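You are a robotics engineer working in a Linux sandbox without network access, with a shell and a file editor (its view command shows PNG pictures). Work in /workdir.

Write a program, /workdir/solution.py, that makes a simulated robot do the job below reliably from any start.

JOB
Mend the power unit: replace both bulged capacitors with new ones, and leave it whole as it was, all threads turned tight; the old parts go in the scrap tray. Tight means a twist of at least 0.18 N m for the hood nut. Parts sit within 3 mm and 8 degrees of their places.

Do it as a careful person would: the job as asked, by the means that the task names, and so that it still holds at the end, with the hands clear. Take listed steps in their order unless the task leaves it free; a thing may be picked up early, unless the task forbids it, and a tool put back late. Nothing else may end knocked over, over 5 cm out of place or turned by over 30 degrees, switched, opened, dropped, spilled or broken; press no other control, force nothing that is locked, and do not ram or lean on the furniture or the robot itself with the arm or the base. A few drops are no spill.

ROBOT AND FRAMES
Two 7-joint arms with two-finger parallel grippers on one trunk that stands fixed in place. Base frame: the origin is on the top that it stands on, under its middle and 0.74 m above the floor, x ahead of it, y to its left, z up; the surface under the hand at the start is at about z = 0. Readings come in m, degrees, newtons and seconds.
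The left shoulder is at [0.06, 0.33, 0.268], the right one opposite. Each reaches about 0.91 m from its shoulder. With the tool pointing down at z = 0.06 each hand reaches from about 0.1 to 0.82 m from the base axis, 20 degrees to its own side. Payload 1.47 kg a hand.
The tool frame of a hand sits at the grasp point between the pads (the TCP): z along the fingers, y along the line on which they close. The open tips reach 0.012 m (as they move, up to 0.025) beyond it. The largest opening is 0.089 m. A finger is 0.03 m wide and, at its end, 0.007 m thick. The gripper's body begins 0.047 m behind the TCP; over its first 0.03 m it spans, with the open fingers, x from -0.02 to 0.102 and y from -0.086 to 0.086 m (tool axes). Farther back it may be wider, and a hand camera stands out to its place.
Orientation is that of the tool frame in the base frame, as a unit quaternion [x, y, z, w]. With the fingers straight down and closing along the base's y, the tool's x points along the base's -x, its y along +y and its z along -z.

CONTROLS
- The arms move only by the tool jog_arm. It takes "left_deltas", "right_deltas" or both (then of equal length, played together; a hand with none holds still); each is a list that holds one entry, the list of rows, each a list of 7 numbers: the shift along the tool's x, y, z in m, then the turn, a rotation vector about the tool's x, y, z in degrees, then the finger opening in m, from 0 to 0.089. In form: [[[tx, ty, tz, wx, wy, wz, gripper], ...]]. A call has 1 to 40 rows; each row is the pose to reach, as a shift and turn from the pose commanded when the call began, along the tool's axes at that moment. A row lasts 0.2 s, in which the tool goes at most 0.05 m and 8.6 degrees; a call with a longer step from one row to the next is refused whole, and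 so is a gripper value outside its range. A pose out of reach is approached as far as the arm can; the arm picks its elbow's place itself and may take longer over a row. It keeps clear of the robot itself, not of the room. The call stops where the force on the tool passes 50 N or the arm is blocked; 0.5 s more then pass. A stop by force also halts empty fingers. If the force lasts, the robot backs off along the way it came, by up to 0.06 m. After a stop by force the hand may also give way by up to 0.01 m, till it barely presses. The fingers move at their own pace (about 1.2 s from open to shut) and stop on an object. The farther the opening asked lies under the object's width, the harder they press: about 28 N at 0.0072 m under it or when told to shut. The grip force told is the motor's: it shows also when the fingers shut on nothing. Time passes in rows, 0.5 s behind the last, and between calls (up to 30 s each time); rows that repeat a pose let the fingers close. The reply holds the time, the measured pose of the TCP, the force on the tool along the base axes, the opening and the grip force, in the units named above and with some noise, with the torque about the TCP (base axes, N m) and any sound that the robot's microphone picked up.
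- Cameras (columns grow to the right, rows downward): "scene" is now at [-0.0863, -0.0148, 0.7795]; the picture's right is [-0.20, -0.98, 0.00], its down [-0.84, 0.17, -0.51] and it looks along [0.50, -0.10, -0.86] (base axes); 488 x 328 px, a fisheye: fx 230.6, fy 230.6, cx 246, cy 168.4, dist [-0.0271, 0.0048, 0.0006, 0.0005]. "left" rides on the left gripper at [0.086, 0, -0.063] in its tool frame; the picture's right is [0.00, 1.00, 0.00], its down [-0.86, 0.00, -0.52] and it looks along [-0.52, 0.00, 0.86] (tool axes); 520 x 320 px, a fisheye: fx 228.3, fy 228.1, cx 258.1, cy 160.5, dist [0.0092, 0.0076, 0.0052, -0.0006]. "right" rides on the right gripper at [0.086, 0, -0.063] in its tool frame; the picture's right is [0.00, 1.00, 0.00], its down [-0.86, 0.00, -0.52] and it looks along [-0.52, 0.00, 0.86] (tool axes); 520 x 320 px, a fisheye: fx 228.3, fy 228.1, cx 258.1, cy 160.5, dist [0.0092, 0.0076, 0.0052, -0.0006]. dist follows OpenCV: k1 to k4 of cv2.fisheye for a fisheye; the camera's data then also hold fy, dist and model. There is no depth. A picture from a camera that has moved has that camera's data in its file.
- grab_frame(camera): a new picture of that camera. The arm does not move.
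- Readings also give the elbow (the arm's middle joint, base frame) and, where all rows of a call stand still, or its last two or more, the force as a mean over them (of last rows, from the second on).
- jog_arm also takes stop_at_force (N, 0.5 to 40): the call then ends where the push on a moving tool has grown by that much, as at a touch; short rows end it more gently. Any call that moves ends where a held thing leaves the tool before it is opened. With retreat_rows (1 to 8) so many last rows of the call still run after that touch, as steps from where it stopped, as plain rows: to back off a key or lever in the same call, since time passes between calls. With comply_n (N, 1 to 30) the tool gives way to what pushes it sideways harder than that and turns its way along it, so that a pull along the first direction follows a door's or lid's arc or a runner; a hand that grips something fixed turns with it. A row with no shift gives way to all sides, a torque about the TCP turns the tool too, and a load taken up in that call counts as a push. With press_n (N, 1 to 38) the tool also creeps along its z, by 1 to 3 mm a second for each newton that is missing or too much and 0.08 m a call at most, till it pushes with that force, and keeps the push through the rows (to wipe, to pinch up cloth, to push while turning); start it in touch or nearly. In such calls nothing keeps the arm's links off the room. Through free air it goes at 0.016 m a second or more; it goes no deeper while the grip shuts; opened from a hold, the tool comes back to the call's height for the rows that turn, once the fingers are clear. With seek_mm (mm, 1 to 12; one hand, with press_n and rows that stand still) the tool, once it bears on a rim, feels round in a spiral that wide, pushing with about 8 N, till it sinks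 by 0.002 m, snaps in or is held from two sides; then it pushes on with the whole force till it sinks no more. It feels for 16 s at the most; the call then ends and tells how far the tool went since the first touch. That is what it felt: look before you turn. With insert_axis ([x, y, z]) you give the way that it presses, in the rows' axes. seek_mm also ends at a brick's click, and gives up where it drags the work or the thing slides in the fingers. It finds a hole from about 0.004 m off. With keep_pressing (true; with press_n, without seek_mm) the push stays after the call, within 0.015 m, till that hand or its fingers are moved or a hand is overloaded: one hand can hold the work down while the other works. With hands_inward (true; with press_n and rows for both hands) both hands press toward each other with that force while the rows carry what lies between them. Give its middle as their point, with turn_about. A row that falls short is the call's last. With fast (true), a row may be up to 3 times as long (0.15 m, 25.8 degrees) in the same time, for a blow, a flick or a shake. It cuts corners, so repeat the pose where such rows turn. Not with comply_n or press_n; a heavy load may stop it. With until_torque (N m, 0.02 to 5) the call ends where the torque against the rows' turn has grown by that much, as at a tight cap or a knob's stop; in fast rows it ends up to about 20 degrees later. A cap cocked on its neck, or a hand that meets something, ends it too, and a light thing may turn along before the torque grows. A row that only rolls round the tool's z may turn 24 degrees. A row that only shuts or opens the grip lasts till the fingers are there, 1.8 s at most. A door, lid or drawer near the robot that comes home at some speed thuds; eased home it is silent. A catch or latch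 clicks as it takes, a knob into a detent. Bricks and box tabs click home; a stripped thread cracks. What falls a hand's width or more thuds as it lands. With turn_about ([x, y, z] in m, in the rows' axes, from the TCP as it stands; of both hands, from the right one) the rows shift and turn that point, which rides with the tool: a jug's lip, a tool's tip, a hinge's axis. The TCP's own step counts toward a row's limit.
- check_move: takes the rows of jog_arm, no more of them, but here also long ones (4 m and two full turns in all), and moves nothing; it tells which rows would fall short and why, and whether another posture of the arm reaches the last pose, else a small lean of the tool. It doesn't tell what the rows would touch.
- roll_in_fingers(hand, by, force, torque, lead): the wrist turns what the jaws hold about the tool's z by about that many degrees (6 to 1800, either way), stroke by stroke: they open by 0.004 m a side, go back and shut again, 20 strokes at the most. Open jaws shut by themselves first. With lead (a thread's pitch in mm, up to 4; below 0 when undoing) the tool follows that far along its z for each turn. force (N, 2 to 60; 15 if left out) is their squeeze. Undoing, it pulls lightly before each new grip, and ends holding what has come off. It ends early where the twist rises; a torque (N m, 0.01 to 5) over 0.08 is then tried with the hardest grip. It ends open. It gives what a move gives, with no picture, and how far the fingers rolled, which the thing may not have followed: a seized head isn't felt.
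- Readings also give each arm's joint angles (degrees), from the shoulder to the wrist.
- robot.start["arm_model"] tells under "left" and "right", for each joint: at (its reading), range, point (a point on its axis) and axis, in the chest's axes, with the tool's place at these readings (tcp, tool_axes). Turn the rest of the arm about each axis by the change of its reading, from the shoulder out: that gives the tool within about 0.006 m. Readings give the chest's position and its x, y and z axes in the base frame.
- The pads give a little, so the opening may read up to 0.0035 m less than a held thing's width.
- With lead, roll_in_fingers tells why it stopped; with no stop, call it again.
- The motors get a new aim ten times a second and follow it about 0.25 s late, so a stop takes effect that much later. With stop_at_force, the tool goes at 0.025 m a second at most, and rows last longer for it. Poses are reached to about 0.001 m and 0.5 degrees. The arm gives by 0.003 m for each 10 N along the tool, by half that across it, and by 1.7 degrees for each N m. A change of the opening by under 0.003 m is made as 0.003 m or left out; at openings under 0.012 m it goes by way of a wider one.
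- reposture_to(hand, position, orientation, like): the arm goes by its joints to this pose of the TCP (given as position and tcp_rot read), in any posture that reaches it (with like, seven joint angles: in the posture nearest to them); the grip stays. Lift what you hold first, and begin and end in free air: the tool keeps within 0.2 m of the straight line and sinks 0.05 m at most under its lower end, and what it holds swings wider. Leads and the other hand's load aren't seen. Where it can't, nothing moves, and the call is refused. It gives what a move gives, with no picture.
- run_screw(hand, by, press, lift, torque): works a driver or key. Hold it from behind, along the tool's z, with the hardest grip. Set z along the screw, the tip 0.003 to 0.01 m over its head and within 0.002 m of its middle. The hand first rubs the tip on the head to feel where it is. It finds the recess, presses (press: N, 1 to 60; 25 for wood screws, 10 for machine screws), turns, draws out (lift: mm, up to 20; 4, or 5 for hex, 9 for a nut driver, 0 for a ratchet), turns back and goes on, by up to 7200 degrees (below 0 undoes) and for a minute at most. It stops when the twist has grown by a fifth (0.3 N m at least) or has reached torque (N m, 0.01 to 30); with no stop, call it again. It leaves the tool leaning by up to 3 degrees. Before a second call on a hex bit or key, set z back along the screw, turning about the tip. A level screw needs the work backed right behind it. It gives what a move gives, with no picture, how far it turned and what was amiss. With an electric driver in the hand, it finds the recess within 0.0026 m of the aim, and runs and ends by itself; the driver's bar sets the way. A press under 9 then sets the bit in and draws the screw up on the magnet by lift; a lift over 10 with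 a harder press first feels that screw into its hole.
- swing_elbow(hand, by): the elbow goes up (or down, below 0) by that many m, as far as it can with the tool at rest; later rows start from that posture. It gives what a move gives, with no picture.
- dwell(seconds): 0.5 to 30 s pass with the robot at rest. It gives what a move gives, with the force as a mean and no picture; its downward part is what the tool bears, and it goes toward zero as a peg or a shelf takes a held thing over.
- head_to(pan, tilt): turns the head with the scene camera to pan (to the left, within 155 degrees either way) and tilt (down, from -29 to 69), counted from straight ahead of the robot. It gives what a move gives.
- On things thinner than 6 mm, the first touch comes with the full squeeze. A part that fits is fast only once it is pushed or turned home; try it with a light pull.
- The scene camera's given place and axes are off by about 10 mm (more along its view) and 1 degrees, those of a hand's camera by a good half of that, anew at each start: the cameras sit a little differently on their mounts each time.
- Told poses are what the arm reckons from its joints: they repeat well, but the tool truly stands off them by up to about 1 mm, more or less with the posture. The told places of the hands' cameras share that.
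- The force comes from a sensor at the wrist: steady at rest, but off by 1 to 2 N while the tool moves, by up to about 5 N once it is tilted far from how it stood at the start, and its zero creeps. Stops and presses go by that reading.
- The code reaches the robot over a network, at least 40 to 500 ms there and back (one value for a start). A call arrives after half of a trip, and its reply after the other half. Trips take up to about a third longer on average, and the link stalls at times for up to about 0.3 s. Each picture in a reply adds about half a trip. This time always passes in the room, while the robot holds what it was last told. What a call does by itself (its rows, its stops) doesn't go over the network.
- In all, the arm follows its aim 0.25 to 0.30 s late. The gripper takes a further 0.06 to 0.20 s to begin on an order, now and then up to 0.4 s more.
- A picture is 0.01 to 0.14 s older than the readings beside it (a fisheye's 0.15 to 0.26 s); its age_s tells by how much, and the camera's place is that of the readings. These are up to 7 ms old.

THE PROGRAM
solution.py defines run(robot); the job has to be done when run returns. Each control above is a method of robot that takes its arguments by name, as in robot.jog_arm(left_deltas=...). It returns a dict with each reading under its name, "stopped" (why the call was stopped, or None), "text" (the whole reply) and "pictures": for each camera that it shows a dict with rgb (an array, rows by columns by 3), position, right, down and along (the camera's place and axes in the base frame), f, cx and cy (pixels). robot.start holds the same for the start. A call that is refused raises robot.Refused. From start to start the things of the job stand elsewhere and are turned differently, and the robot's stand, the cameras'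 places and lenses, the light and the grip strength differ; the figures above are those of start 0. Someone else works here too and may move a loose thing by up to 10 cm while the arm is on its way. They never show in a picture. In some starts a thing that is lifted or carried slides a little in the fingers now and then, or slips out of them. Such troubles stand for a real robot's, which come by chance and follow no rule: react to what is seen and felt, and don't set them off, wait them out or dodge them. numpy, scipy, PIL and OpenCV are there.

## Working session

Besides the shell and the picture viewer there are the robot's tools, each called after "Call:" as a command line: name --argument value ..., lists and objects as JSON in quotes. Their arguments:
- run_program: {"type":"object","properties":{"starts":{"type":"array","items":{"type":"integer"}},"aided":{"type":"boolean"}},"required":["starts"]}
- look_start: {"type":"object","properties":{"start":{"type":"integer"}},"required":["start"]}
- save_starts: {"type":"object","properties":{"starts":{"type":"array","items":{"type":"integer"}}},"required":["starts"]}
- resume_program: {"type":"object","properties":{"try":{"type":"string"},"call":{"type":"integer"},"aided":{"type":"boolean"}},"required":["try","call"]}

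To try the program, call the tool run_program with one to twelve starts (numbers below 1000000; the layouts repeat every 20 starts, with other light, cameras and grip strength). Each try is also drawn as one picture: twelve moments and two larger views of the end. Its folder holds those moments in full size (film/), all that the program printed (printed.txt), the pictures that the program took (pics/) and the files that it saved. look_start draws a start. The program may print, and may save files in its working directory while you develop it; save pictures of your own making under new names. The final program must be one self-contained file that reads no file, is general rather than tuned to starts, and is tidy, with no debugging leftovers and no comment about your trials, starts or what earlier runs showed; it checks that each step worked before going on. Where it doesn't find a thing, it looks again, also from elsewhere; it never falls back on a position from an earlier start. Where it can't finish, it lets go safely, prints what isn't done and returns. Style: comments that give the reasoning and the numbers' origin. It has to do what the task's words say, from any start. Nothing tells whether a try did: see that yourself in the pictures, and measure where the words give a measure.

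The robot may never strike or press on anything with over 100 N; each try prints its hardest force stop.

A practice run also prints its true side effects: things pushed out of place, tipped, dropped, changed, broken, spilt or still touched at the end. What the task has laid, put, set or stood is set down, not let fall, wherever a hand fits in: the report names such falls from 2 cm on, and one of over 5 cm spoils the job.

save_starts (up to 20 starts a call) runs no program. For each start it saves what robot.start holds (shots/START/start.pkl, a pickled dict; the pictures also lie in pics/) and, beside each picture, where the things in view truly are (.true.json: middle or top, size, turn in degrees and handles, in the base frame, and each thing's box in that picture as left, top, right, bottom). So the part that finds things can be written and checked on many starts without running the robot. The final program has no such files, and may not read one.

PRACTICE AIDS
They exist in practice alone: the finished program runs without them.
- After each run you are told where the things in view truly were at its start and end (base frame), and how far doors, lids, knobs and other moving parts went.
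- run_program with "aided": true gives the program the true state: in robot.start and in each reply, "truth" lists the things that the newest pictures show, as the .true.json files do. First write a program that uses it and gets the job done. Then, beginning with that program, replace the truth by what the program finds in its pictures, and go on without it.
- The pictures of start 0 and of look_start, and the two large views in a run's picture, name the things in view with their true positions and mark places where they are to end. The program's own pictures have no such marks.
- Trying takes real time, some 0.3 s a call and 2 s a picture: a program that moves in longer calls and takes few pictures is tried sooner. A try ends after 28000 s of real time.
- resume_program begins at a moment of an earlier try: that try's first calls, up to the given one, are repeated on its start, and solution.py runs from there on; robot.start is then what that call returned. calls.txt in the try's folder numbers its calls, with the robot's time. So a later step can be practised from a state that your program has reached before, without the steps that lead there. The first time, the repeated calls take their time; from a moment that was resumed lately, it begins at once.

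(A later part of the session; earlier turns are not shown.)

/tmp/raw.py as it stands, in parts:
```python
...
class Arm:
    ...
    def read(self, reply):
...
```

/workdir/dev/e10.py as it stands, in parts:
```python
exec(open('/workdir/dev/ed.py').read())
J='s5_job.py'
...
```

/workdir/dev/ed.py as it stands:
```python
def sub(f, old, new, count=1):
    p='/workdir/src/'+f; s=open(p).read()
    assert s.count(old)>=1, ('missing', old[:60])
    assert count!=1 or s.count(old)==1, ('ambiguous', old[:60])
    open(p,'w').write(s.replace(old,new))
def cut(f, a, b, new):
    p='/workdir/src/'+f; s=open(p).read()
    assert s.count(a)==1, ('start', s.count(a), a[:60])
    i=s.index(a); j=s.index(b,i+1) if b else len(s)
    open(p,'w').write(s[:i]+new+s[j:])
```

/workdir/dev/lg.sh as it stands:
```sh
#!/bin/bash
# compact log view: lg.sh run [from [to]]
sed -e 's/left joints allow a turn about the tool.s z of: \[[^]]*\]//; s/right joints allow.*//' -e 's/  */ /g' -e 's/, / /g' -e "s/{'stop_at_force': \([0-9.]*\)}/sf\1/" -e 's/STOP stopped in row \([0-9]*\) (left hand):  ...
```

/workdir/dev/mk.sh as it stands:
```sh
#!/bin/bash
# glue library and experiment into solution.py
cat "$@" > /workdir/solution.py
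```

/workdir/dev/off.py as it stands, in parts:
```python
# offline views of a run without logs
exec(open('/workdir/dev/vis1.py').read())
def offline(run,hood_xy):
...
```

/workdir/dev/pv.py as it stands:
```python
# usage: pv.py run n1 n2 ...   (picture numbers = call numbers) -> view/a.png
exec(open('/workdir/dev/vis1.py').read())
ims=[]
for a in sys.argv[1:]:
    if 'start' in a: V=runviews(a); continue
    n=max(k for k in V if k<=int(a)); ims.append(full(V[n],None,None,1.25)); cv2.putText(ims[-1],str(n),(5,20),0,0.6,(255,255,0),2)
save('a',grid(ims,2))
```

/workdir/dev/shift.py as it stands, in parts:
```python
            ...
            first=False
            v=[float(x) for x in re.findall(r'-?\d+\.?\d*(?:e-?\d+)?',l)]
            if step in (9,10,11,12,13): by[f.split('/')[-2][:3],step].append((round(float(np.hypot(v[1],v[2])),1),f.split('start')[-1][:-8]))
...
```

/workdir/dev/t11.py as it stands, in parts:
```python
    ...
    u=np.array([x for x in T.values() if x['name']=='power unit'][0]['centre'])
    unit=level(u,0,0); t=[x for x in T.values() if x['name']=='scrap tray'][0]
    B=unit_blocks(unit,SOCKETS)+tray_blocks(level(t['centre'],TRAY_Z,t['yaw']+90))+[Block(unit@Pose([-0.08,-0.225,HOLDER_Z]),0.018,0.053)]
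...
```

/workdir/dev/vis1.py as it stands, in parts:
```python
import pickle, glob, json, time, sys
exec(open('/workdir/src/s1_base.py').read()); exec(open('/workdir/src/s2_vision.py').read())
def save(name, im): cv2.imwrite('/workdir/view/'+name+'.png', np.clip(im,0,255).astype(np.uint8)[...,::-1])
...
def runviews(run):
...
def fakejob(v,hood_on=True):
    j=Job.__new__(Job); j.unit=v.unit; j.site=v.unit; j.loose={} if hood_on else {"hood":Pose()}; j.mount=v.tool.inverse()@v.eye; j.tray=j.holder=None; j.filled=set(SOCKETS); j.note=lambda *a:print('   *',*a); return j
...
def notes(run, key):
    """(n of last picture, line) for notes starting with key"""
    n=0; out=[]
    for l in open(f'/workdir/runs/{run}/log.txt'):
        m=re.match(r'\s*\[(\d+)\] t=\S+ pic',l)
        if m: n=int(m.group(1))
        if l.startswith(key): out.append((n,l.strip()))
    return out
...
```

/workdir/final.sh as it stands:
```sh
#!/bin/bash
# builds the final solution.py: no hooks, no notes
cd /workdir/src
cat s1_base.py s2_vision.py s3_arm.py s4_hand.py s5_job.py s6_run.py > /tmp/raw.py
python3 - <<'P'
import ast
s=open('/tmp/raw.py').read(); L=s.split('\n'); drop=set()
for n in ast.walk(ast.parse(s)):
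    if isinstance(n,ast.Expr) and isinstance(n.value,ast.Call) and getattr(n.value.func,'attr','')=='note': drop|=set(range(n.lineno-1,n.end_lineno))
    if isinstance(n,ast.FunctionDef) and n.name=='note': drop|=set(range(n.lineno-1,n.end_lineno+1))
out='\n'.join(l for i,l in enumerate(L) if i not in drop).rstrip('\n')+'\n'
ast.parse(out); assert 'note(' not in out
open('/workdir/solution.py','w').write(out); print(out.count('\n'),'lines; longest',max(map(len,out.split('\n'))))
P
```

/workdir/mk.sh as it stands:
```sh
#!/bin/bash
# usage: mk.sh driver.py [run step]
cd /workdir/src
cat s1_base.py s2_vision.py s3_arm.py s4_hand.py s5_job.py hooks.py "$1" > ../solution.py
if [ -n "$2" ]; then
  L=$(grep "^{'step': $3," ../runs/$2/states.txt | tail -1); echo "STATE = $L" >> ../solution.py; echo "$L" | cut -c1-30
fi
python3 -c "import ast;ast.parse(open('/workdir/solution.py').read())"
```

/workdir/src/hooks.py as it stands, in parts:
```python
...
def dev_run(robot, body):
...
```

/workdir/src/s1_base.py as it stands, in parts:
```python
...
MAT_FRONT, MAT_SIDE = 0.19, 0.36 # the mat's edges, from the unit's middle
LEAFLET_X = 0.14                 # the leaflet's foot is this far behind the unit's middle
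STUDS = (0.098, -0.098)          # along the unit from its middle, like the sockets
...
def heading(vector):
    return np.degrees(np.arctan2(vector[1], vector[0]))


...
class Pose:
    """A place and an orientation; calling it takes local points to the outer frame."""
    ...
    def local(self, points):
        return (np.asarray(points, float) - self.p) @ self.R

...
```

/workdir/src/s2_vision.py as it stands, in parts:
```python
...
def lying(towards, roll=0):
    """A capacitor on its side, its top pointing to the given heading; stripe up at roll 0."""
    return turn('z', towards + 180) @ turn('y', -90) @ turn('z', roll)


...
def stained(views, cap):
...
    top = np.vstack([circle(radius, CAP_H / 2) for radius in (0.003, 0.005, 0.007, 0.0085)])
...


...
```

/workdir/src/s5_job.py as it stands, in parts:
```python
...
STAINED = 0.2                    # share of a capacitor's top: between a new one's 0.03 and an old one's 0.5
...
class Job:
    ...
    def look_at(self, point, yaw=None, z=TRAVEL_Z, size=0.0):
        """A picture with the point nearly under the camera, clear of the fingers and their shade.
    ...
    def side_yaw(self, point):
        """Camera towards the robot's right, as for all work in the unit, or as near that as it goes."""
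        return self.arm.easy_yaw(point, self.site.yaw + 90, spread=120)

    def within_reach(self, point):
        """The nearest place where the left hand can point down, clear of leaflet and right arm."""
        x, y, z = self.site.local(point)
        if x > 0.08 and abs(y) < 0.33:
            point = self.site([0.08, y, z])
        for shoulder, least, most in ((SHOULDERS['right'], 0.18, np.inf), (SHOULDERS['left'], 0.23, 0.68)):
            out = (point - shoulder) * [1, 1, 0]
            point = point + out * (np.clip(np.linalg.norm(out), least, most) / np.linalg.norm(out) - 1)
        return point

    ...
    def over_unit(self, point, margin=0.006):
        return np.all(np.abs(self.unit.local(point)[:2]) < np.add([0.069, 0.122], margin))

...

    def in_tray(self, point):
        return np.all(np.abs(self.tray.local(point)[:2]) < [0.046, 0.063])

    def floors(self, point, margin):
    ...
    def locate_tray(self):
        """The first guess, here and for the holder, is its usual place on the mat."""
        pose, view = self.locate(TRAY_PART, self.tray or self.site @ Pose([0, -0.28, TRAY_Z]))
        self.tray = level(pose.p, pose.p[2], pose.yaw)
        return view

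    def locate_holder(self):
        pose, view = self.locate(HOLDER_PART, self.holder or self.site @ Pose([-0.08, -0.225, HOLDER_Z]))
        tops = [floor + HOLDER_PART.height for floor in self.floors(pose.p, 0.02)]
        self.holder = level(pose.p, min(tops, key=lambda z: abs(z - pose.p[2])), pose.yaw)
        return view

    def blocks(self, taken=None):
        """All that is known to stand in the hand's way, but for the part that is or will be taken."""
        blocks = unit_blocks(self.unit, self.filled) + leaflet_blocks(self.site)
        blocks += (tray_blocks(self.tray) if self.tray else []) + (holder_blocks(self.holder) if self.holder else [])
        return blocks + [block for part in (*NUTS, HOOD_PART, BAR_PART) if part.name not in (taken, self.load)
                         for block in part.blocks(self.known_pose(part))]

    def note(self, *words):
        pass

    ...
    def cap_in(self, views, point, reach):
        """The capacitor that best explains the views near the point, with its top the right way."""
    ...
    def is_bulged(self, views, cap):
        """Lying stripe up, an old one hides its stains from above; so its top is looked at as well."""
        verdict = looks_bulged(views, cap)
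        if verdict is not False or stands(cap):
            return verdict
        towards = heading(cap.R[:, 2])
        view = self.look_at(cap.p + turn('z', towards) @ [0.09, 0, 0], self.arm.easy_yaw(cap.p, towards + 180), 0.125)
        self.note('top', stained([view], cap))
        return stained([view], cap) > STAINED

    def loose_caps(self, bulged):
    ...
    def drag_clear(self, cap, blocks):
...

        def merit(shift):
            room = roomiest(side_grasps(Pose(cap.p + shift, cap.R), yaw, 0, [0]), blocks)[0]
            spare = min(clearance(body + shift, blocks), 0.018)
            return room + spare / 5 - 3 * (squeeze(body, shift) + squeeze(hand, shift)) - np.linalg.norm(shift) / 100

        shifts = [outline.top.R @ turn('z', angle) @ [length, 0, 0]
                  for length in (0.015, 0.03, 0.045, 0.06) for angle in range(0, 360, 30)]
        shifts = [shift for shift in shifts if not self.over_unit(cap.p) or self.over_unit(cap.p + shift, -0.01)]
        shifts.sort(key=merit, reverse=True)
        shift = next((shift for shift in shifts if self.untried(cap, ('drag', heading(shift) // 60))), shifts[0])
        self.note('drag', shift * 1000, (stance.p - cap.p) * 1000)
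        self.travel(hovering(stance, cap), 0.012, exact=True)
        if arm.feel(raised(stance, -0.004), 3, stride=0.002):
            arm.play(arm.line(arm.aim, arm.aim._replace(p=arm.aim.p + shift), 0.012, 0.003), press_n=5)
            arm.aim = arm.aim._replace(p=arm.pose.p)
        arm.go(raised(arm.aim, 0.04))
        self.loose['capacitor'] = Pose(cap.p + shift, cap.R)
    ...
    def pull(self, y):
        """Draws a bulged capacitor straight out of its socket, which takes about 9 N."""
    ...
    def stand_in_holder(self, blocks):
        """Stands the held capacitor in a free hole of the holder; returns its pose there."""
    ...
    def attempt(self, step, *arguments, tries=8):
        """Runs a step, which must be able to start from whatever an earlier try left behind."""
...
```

View /workdir/view/a.png

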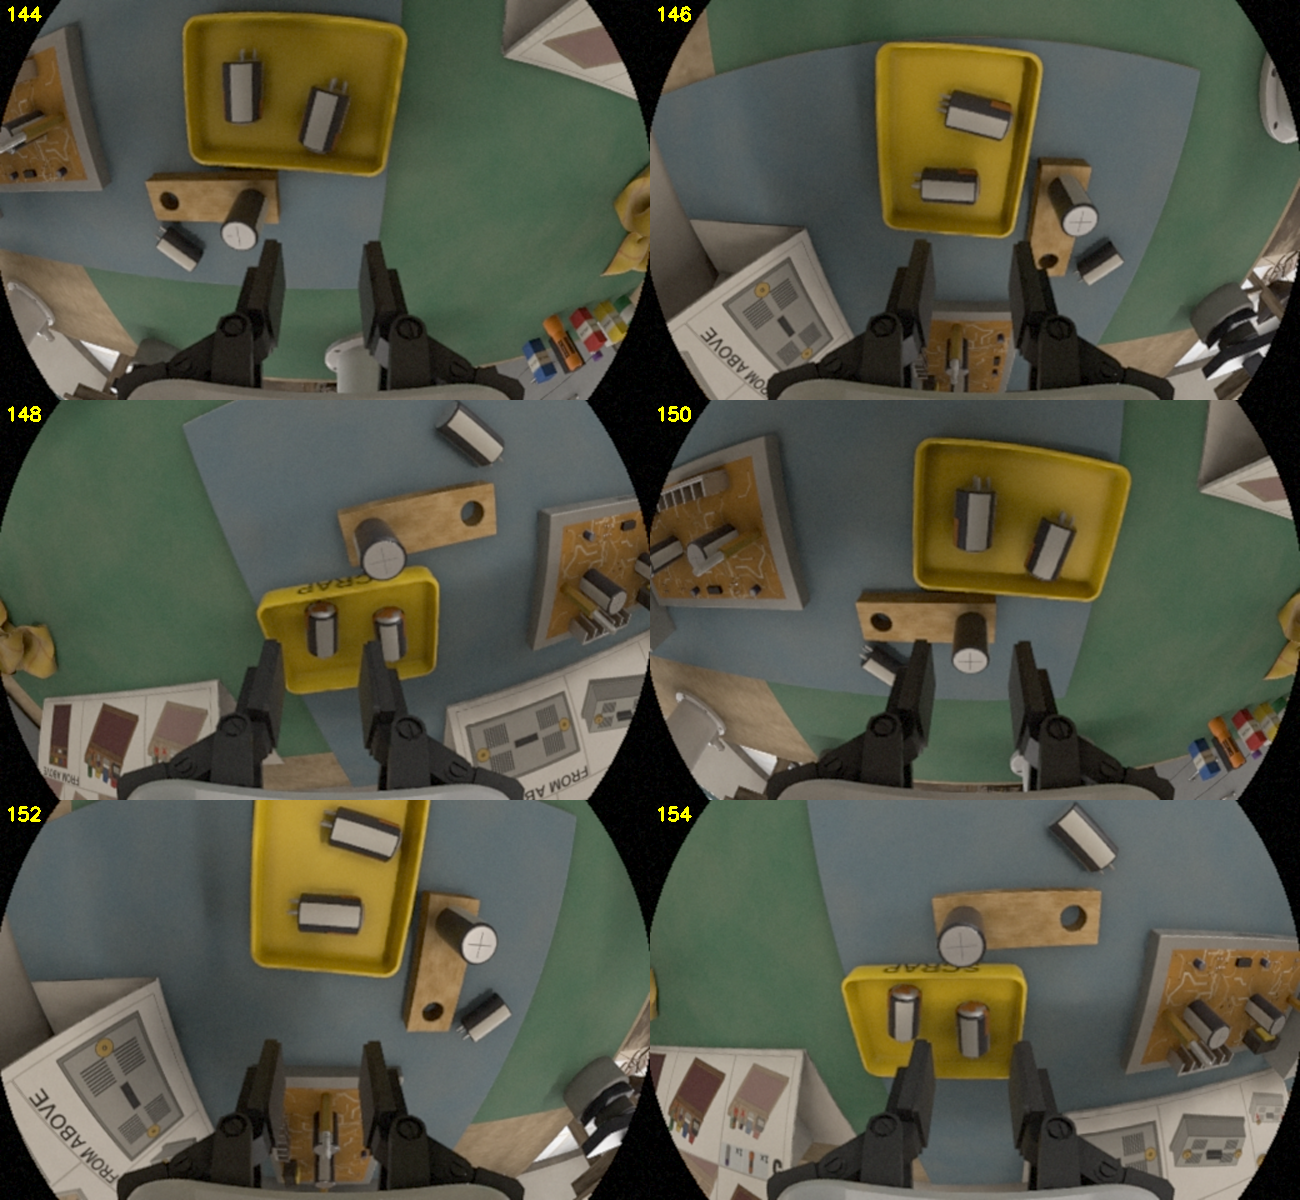

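```bash
cd /workdir; python3 dev/pv.py 039_start122 445 448 272 284 290 ; W=250 dev/lg.sh 039_start122 215 305 | grep -v "^ \["; echo; W=250 dev/lg.sh 039_start161 225 310 | grep -v "^ \["
```

```text
* pregrasp 0.94 [ 0.38 0.64 -0. ]
* locate holder 0.98 [ 318.39 -124.09 24. ] -0.0614 [0. 0. 1.]
* holes (0.98 0.97)
* stood 150.00 -0.000372 0
* standing 0.65 [ 318.2 -158.55 44. ] 141.39 138.00
* held 0.96 [-0.28 0.12 22.2 ] 179.44 was [-0.2 0. 22.2] -179.93 free 0.96 [-0.21 0.01 22.23] [-0.29 0.26] 
* held 0.96 [-0.32 0.13 22.2 ] 179.36 was [-0.28 0.12 22.2 ] 179.44 free 0.95 [-0.25 0.12 22.15] [-0.16 0.06] 
* unit 0.79 [-0.1 0.52 0. ] -0.0295
* touch [ 0.16 -0.48 6.7 ] [ 0.8 -0.1 0.7]
* pushed [ 0.36 -0.58 0.2 ] [ 0.9 -0.5 15.1]
* eased [ 0.26 -0.58 0.2 ] [ 3.2 -1.5 -0.4]
* new 0.69 [ 0.02 0.56 -0.99] -90.23 [-0.39 -0.42]
== 10 fit new capacitor 2 594.4
* sight 0.81 [-0.17 0.36 -0. ] -0.0142
* locate tray 0.99 [ 324.24 -243.4 32. ] 83.44 [0. 0. 1.]
* locate holder 0.98 [ 318.46 -124.28 24. ] -0.05881 [0. 0. 1.]
* guesses ((0.50 36 [ 322. -189. 19.] None) (0.51 29 [ 319. -167. 11.] None))
* free 0.55 [ 317.75 -190.21 23.62] [ 1. -0.02 0.09]
* pins (0.23 0.36)
* cap 0.55 [ 318.12 -189.77 20.5 ] [-1. 0.02 -0. ] -90.89 True
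* free 0.68 [ 318.56 -167.84 22.03] [ 1. -0.01 0.08]
* pins (0.03631 0.04124)
* cap 0.68 [ 317.94 -168.16 20.5 ] [-1. 0.01 0. ] 89.48 None
* guesses ((0.65 54 [ 289. -268. -7.] False) (0.63 49 [ 322. -190. 21.] None))
* free 0.73 [ 286.37 -267.69 25.55] [-0.91 0.41 -0.1 ]
* pins (1.85 0.32)
* cap 0.73 [ 285.38 -267.05 24.5 ] [-0.91 0.41 0. ] -114.21 False
* top 0.08333
* room True -0.001803 0 0.029
* room False -0.001502 0 0.034
* drag [ 6.05 -59.69 0. ] [ 0. 0. 36.]
* locate tray 0.99 [ 324.64 -244.75 32. ] 83.81 [0. 0. 1.]
* locate holder 0.98 [ 318.38 -124.7 24. ] -0.03267 [0. 0. 1.]
* guesses ((0.54 17 [ 416. -276. 21.] False))
* free 0.47 [ 409.35 -272.22 8.29] [ 1. -0.01 0.07]
* pins (0.14 0.04474)
* cap 0.47 [ 409.58 -273.14 12.5 ] [ 1. -0.01 0. ] -90.45 False
* top 0
* guesses ((0.58 41 [ 317. -190. 21.] None))
* free 0.59 [ 317.68 -190.29 23.63] [ 0.99 -0.03 0.14]
* pins (0.41 0.53)
* cap 0.59 [ 316.03 -189.31 20.5 ] [-1. 0.03 -0. ] -91.77 True
* guesses ((0.66 55 [ 278. -288. 21.] None) (0.61 26 [ 313. -292. 20.] None) (0.59 20 [ 335. -303. 22.] True))

* pushed [-0.25 -0.42 -0.1 ] [ 0.2 -0.4 14.3]
* eased [-0.45 -0.32 -0.1 ] [ 2.2 -1.4 1.4]
* new 0.66 [ 0.31 0.82 -0.95] -91.54 [-0.71 -0.56]
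== 10 fit new capacitor 2 570.8
* sight 0.82 [0.25 0.14 0. ] -0.0267
* locate tray 0.92 [ 396.32 -240.09 32. ] -4.72 [0. 0. 1.]
* locate holder 0.98 [ 318.8 -175.09 24. ] -0.16 [0. 0. 1.]
* guesses ((0.68 29 [ 425. -278. 28.] False))
* free 0.63 [ 415.88 -273.17 28.82] [-0.94 0.16 0.31]
* pins (0.09611 0.13)
* cap 0.63 [ 415.91 -273.05 28.82] [ 0.94 -0.16 -0.31] -109.07 None
* guesses ((0.79 50 [ 426. -274. 24.] False) (0.47 13 [ 318. -220. 20.] None))
* free 0.47 [ 328.39 -222.06 17.85] [-0.99 0.09 0.05]
* pins (0.11 0.12)
* cap 0.47 [ 327.48 -222.21 20.5 ] [ 1. -0.09 -0. ] 84.65 None
* guesses ((0.47 16 [ 320. -129. 11.] None) (0.47 9 [379. -84. 21.] False) (0.47 8 [317. 1. 21.] False) (0.46 6 [317. -22. 21.] False) (0.45 6 [405. -84. 20.] False))
* free 0.48 [362.3 -66.34 22.68] [ 1. -0.05 -0.06]
* pins (0.04188 0.11)
* cap 0.48 [361.55 -65.79 20.5 ] [-1. 0.05 0. ] -92.83 True
* free 0.41 [317.01 -11.38 26.14] [0.01 0.99 0.12]
* pins (0.02462 0.03124)
* cap 0.41 [316.77 -9.63 20.5 ] [-0.01 -1. -0. ] 179.37 False
* free 0.46 [334.96 -37.12 13.17] [-0. 1. -0.01]
* pins (0.14 0.48)
* cap 0.46 [335.88 -37.69 20.5 ] [ 0. -1. -0.] -179.75 True
* guesses ((0.49 21 [ 319. -127. 10.] None) (0.53 15 [444. -83. 20.] False) (0.58 13 [483. -35. 21.] False))
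* free 0.45 [436.87 -85.55 28.52] [ 1. -0.03 0.09]
* pins (0.02347 0.06679)
* cap 0.45 [436.14 -83.9 20.5 ] [-1. 0.03 -0. ] -91.74 False
* top 0
* free 0.63 [460.7 -11.83 13.56] [-0. 1. -0.01]
* pins (0.07165 0.18)
* cap 0.63 [460.28 -10.64 20.5 ] [ 0. -1. -0.] 0.04813 True
* free 0.47 [ 327.8 -139.32 17.03] [0. 0.99 0.14]
* pins (0.07744 0.04032)
* cap 0.47 [ 327.23 -141.17 20.5 ] [0. 1. 0.] -0.15 None
* guesses ((0.72 66 [ 348. -192. 17.] None) (0.63 54 [ 424. -276. 25.] False) (0.50 20 [ 330. -210. 21.] None) (0.47 7 [ 331. -159. 28.] None))
* free 0.56 [ 346.77 -208.68 16.94] [0.02 0.99 0.1 ]
* pins (0.46 1.19)
* cap 0.56 [ 346.69 -209.3 20.5 ] [-0.03 -1. -0. ] 178.56 None
* free 0.53 [ 345.78 -209.25 15.91] [0.02 1. 0.05]
* pins (0.53 1.17)
* cap 0.53 [ 347.01 -209.96 20.5 ] [-0.02 -1. -0. ] 178.60 None
* guesses ((0.48 9 [350. -84. 21.] False) (0.50 8 [ 304. -141. 28.] None))
* free 0.44 [361.2 -66.43 20.9 ] [ 1. -0.01 -0.04]
* pins (0.15 0.06927)
* cap 0.44 [361.2 -66.49 20.5 ] [ 1. -0.01 0. ] -90.31 True
* free 0.41 [ 319.17 -127.56 13.53] [ 1. -0.01 0.03]
* pins (0.05486 0.02959)
* cap 0.41 [ 319.15 -128.47 20.5 ] [ 1. -0.01 0. ] -90.40 None
* guesses ((0.47 9 [ 284. -165. 22.] False) (0.51 8 [ 305. -223. 28.] None) (0.49 7 [ 327. -202. 28.] None) (0.48 6 [ 346. -169. 28.] False))
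* free 0.46 [ 287.6 -158.75 22.55] [-0.01 0.99 -0.14]
* pins (0.01787 0.02713)
* cap 0.46 [ 287.49 -158.13 20.5 ] [ 0.01 -1. -0. ] -179.56 False
* top 0
* free 0.55 [ 348.76 -189.22 21.94] [0.03 1. 0.09]
* pins (0.95 0.04941)
* cap 0.55 [ 348.75 -189.51 20.5 ] [0.03 1. 0. ] -1.97 None
```

View /workdir/view/a.png

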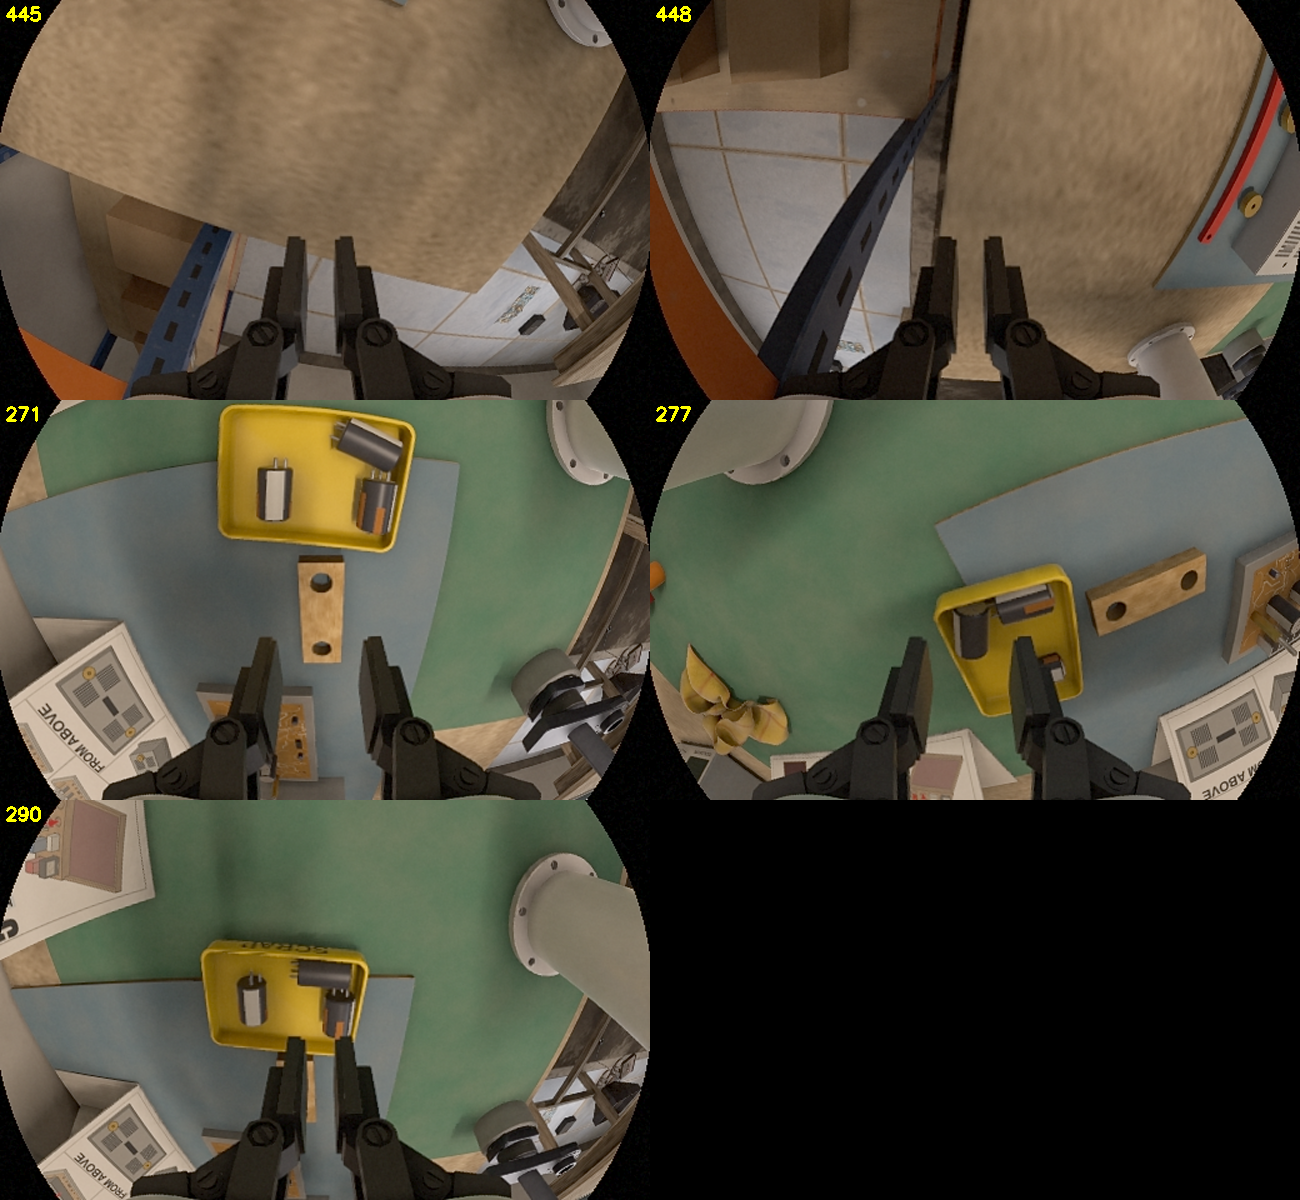

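```bash
cd /workdir; cat > /tmp/e.py <<'E'
exec(open('/workdir/dev/ed.py').read())
sub('s5_job.py','''        """The nearest place where the left hand can point down, clear of leaflet and right arm."""
        x, y, z = self.site.local(point)
        if x > 0.08 and abs(y) < 0.33:
            point = self.site([0.08, y, z])
''','''        """The nearest place where the left hand can point down, clear of leaflet, rack and right arm."""
        x, y, z = self.site.local(point)
        point = self.site([min(x, 0.08) if abs(y) < 0.33 else x, min(y, BENCH_END - 0.12), z])
''')
sub('s1_base.py','LEAFLET_X = 0.14 ','''BENCH_END = 0.6                  # so far to the left of the unit's middle; a rack stands just beyond
LEAFLET_X = 0.14 ''')
sub('s5_job.py','''        self.note('top', stained([view], cap))
        return stained([view], cap) > STAINED
''','''        flat = Pose(cap.p, lying(towards))                              # a domed top makes the fit slope falsely
        self.note('top', stained([view], cap), stained([view], flat))
        return max(stained([view], cap), stained([view], flat)) > STAINED
''')
sub('s5_job.py','''    def in_tray(self, point):
        return np.all(np.abs(self.tray.local(point)[:2]) < [0.046, 0.063])
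''','''    def in_tray(self, point, margin=0.0):
        return np.all(np.abs(self.tray.local(point)[:2]) < np.add([0.046, 0.063], margin))
''')
sub('s5_job.py','''        shifts = [shift for shift in shifts if not self.over_unit(cap.p) or self.over_unit(cap.p + shift, -0.01)]
''','''        for inside in (self.over_unit, self.in_tray):                   # it cannot be dragged over their rims
            shifts = [shift for shift in shifts if not inside(cap.p) or inside(cap.p + shift, -0.01)]
''')
E
python3 /tmp/e.py; sed -n 20,32p src/s1_base.py; grep -n "locate_tray()" src/s5_job.py | head -3
cat > /tmp/t.py <<'E'
exec(open('/workdir/dev/vis1.py').read())
for s in (120,141,121,157,130,122,161):
    run=f'039_start{s}'; V=runviews(run); n=0; ns=[]
    for n,l in notes(run,'* MEASURE'):
        ks=sorted(k for k in V if k<=n)[-3:]
        j=fakejob(V[n],False); j.note=lambda *a:None
        T=[t for t in V[ks[0]].truth if t['name']=='scrap tray'][0]
        x=[float(x) for x in re.findall(r'-?\d+\.?\d*(?:e-?\d+)?',[l for m,l in notes(run,'* free') if m<=n][-1])]
        ax=np.array([float(x) for x in re.findall(r'-?\d+\.?\d*',l[l.index('['):])][:3])
        flat=Pose(np.array(x[1:4])/1000,lying(heading(ax)))
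        print(s,n,l[:50],round(stained([V[n]],flat),2))
E
python3 /tmp/t.py
cat > src/d_old.py <<'E'
def body(job):
    global looks_bulged
    y = job.bulged[1]; job.pull(y)
    job.locate_holder()
    cap = job.stand_in_holder(job.blocks())
    real = job.find_loose
    def once(bulged):
        job.find_loose = real
        return cap, job.blocks()
    job.find_loose = once
    print('== GUARD'); job.attempt(job.install_cap, 0)
    print('== TOP')
    looks_bulged = lambda views, cap: False
    job.locate_tray()
    for t in [t for t in job.robot.truth if t['name'] == 'bulged capacitor' and 'centre' in t]:
        p = np.array(t['centre'])
        views = [job.look_at(p, job.side_yaw(p) + more, 0.125) for more in (90, 0)]
        job.note('VERDICT', job.is_bulged(views, job.cap_in(views, p, 0.02).pose))
    print('== FAR')
    for p in ([0.05, 0.7, 0.02], [-0.15, 0.7, 0.02]):
        for more in (90, 0, 180): job.look_at(job.site(p), job.side_yaw(job.site(p)) + more, 0.125)
def run(robot): dev_run(robot, body)
E
./mk.sh d_old.py 039_start141 8
```

```text
BOARD_Z = 0.026                  # circuit board, on which the capacitors and the hood stand
BAR_Z = 0.075                    # top of the clamp bar in its place
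HOOD_Z = 0.077                   # top of the hood in its place
STUD_Z = 0.092                   # tips of the two studs
HOLDER_Z = 0.024                 # top of the wooden holder for spares
TRAY_Z, TRAY_FLOOR_Z = 0.032, 0.012
MAT_FRONT, MAT_SIDE = 0.19, 0.36 # the mat's edges, from the unit's middle
BENCH_END = 0.6                  # so far to the left of the unit's middle; a rack stands just beyond
LEAFLET_X = 0.14                 # the leaflet's foot is this far behind the unit's middle
STUDS = (0.098, -0.098)          # along the unit from its middle, like the sockets
SOCKETS = (-0.066, -0.022, 0.022, 0.066)
HOLES = (-0.035, 0.035)          # along the holder from its middle
CAP_R, CAP_H, PIN_H = 0.0125, 0.040, 0.007
816:        self.locate_tray()
1011:        self.scrapped = self.tray_share(self.locate_tray())
1023:        share = self.tray_share(self.locate_tray())
120 147 * MEASURE True 0.44 [-1.   -0.07 -0.  ] 0.99 0.51
120 153 * MEASURE True 0.57 [-1.    0.01 -0.  ] 0.99 0.62
141 148 * MEASURE True 0.77 [-1.    0.09 -0.  ] 0.98 0.76
141 154 * MEASURE True 0.79 [-1.    0.09  0.  ] 0.99 0.78
121 145 * MEASURE True 0.51 [-0.99  0.1   0.  ] 1.00 0.55
121 151 * MEASURE True 0.47 [-1.    0.03 -0.  ] 0.98 0.62
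157 182 * MEASURE True 0.76 [ 0.99 -0.16 -0.  ] 0.60 0.81
157 188 * MEASURE True 0 [-0.96  0.17 -0.24] 0.96 0.35
130 151 * MEASURE True 0.57 [-1.   -0.01 -0.  ] 0.97 0.54
130 157 * MEASURE True 0.62 [-1.    0.06 -0.  ] 0.99 0.59
122 150 * MEASURE True 0.92 [0.11 0.99 0.  ] 0.99 0.89
122 156 * MEASURE True 0 [-0.04  0.97 -0.24] 0.84 0.45
161 148 * MEASURE True 0 [-0.94  0.28 -0.21] 0.97 0.6
161 154 * MEASURE True 0 [-0.97  0.09 -0.23] 0.95 0.45
{'step': 8, 'n': 120, 'job': {
```

Call:
resume_program --try "runs/039_start141" --call 120 --aided true

```text
start 141: the program ran to its end; ended at 575 s after 120 calls; force stops 0; side effects: none; picture: runs/040_start141/film.png
truly, at the start (base frame, m): vented hood middle [0.399, 0.05, 0.062], turned -90.0 degrees; capacitor middle [0.269, -0.13, 0.02], turned -45.0 degrees; capacitor middle [0.319, -0.21, 0.041], turned -90.0 degrees; hood nut middle [0.399, 0.148, 0.083], turned -90.0 degrees; hood nut middle [0.399, -0.048, 0.083], turned -90.0 degrees; scrap top [0.397, -0.24, 0.012], turned -95.0 degrees; scrap tray middle [0.397, -0.24, 0.02], turned -95.0 degrees; power unit middle [0.399, 0.05, 0.05], turned -90.0 degrees; power job board middle [0.474, 0.05, 0.012], turned -90.0 degrees; power unit leaflet middle [0.635, 0.05, 0.141], turned -90.0 degrees
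truly, at the end (base frame, m): clamp bar middle [0.394, 0.385, 0.012], turned 0.0 degrees; vented hood middle [0.394, 0.255, 0.043], turned 0.0 degrees; capacitor middle [0.269, -0.13, 0.02], turned -45.0 degrees; capacitor middle [0.398, 0.072, 0.043], turned -90.0 degrees; capacitor middle [0.398, 0.028, 0.043], turned -90.0 degrees; capacitor middle [0.399, -0.016, 0.043], turned -90.0 degrees; hood nut middle [0.344, 0.346, 0.015], turned 73.0 degrees; hood nut middle [0.444, 0.346, 0.015], turned 91.0 degrees; bulged capacitor middle [0.38, -0.265, 0.024], turned 83.0 degrees; bulged capacitor middle [0.389, -0.208, 0.024], turned 84.0 degrees; scrap top [0.397, -0.24, 0.012], turned -95.0 degrees; pocket torch middle [0.085, -0.635, 0.048], turned -86.0 degrees; valve carton middle [0.015, -0.635, 0.038], turned -86.0 degrees; screen cloth middle [0.293, -0.736, 0.02], its own corners [[0.177, -0.691, 0.001], [0.224, -0.81, 0.001], [0.358, -0.753, 0.001], [0.304, -0.635, 0.001]], 20% lying open; caddy leaflet middle [0.529, -0.6, 0.133], turned -90.0 degrees
END ok 574.7 ['install cap: that was an old capacitor']
```

```bash
cd /workdir; sed -n '/== TOP/,$p' runs/040_start141/log.txt | grep "^\*\|==" | cut -c1-100; sed -n '/== FAR/,$p' runs/040_start141/log.txt | grep "p=\[" | cut -c1-120; ./final.sh; cp solution.py final_v3.py; python3 -c "
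import ast;ast.parse(open('solution.py').read())"; diff final_v2.py final_v3.py
```

```text
== TOP
* locate tray 0.98 [ 396.49 -240.44   32.  ] -4.69 [ 0. -0.  1.]
* free 0.79 [ 373.58 -264.86   26.63] [-0.96  0.07  0.26]
* pins (0.98, 0.14)
* top 0.41 0.48
* VERDICT True
* free 0.80 [ 386.4  -207.83   24.97] [-0.99  0.11 -0.08]
* pins (1.23, 0.14)
* top 0.73 0.74
* VERDICT True
== FAR
  [228] t=548.3 l26  p=[403.  529.3 125.4] yaw=-179.0 lean=-0.0 F=[0.6, 0.1, 0.3] Tz=-0.01 w=0.0346 q=[-33  -5   3 141  
  [229] t=549.6 l2  p=[401.5 529.3 125. ] yaw=-178.5 lean=-0.2 F=[0.4, 0.2, 0.2] Tz=0.0 w=0.0346 q=[-33  -5   3 141   0 
  [231] t=553.5 l12  p=[436.2 528.7 124.4] yaw=-253.4 lean=-0.3 F=[0.8, 0.2, 0.2] Tz=0.01 w=0.0346 q=[ -28    0    0  13
  [233] t=560.0 l25  p=[464.2 528.4 124.4] yaw=-73.5 lean=0.2 F=[0.5, 0.2, 0.2] Tz=0.0 w=0.0346 q=[-23   5  -3 130   0  
  [235] t=563.9 l12  p=[210.1 528.7 124.7] yaw=-144.8 lean=-0.2 F=[0.4, 0.0, 0.3] Tz=0.0 w=0.0346 q=[-36 -40 -19 167 -15
  [237] t=568.6 l16  p=[229.9 529.4 125. ] yaw=-246.4 lean=-0.1 F=[0.6, 0.0, 0.3] Tz=0.0 w=0.0346 q=[-13 -43 -39 164 -32
  [239] t=574.7 l23  p=[259.5 529.  125. ] yaw=-78.7 lean=0.2 F=[0.9, 0.1, 0.2] Tz=0.0 w=0.0346 q=[-42 -29  -3 162  -2  
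2265 lines; longest 120
26a27
> BENCH_END = 0.6                  # so far to the left of the unit's middle; a rack stands just beyond
529c530
<     """Share of a capacitor's top that is stained from leaking: 0.6 if it is bulged, else none."""
---
>     """Share of a capacitor's top that is brown from leaking: over 0.5 if it is bulged, else 0.03 at most."""
531c532
<     return warm_shares(views, cap(top), cap.R[:, 2])[0]
---
>     return warm_shares(views, cap(top), cap.R[:, 2])[1]
537c538
<     A bulged one is brown by 0.09 to 0.35, a new one by 0.02 at most."""
---
>     Where its stains show, a bulged one is brown by 0.09 to 0.35; a new one is by 0.02 at most."""
1091a1093
> STAINED = 0.2                    # share of a capacitor's top: between a new one's 0.03 and an old one's 0.5
1174c1176
<         """The nearest place where the left hand can point down, clear of leaflet and right arm."""
---
>         """The nearest place where the left hand can point down, clear of leaflet, rack and right arm."""
1176,1177c1178
<         if x > 0.08 and abs(y) < 0.33:
<             point = self.site([0.08, y, z])
---
>         point = self.site([min(x, 0.08) if abs(y) < 0.33 else x, min(y, BENCH_END - 0.12), z])
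1195,1196c1196,1197
<     def in_tray(self, point):
<         return np.all(np.abs(self.tray.local(point)[:2]) < [0.046, 0.063])
---
>     def in_tray(self, point, margin=0.0):
>         return np.all(np.abs(self.tray.local(point)[:2]) < np.add([0.046, 0.063], margin))
1476c1477
<             raise Trouble(f'there is no room to set the {self.load} down')
---
>             return None
1636c1637,1640
<         self.loose[nut.name] = self.lean_down(stances, self.blocks(), 0.036)
---
>         pose = self.lean_down(stances, self.blocks(), 0.036)
>         if not pose:
>             raise Trouble(f'there is no room to tip the {nut.name} over')
>         self.loose[nut.name] = pose
1803c1807,1809
<         guesses, found = [], []
---
>         # Seen end on, one in the holder shows too few edges for the scan.
>         holes = [self.holder([0, y, CAP_H / 2]) for y in HOLES]
>         poses = [search(view, CAP, hole, 0.008, STANDING_TURNS)[0].pose for hole in holes if view.shows(hole)]
1805,1808c1811,1814
<             poses = [match.pose for match in scan(view, CAP, at_height(place, z), 0.15, rough)]
<             poses = [pose for pose in poses if self.could_be_loose(view, pose)][:8]
<             poses += [search(view, CAP, pose.p, 0.008, fine)[0].pose for pose in poses]
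<             guesses += [fit([view], CAP, pose, rise=0.003, tilt=5) for pose in poses]
---
>             hits = [match.pose for match in scan(view, CAP, at_height(place, z), 0.15, rough)]
>             hits = [pose for pose in hits if self.could_be_loose(view, pose)][:8]
>             poses += hits + [search(view, CAP, pose.p, 0.008, fine)[0].pose for pose in hits]
>         guesses, found = [fit([view], CAP, pose, rise=0.003, tilt=5) for pose in poses], []
1819a1826,1835
>     def is_bulged(self, views, cap):
>         """Lying stripe up, an old one hides its stains from above; so its top is looked at as well."""
>         verdict = looks_bulged(views, cap)
>         if verdict is not False or stands(cap):
>             return verdict
>         towards = heading(cap.R[:, 2])
>         view = self.look_at(cap.p + turn('z', towards) @ [0.09, 0, 0], self.arm.easy_yaw(cap.p, towards + 180), 0.125)
>         flat = Pose(cap.p, lying(towards))                              # a domed top makes the fit slope falsely
>         return max(stained([view], cap), stained([view], flat)) > STAINED
> 
1823c1839
<             """First what looks the right kind; then what was last handled, or else stands ready."""
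---
>             """First what looks the right kind, outside the tray; then what was last handled, or else stands ready."""
1825c1841,1842
<             return unlike, apart(cap.p, near) if 'capacitor' in self.loose else not self.in_holder(cap, 0.008)
---
>             later = apart(cap.p, near) if 'capacitor' in self.loose else not self.in_holder(cap, 0.008)
>             return unlike, self.in_tray(cap.p), later
1843,1845c1860,1862
<                     if (match.quality > 0.44 and looks_bulged(views, match.pose) == bulged
<                             and self.could_be_loose(views[1], match.pose)
<                             and clearance(match.pose(CAP_BODY), self.blocks()) > -0.005):
---
>                     if (match.quality > 0.44 and self.could_be_loose(views[1], match.pose)
>                             and clearance(match.pose(CAP_BODY), self.blocks()) > -0.005
>                             and self.is_bulged(views, match.pose) == bulged):
1959c1976,1977
<         shifts = [shift for shift in shifts if not self.over_unit(cap.p) or self.over_unit(cap.p + shift, -0.01)]
---
>         for inside in (self.over_unit, self.in_tray):                   # it cannot be dragged over their rims
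>             shifts = [shift for shift in shifts if not inside(cap.p) or inside(cap.p + shift, -0.01)]
2037c2055
<         if stained([view], cap) < 0.2:
---
>         if stained([view], cap) < STAINED:
2103c2121
<             raise Trouble('the pins do not find the hole in the holder')
---
>             raise Trouble('the capacitor cannot be stood in the holder')
2177c2195,2200
<         self.recheck(HELD_CAP, self.look())
---
>         view = self.look()
>         if stained([view], view.tool @ self.held) > STAINED:
>             self.scrap()
>             del self.loose['capacitor']
>             raise Trouble('that was an old capacitor')
>         self.recheck(HELD_CAP, view)
```

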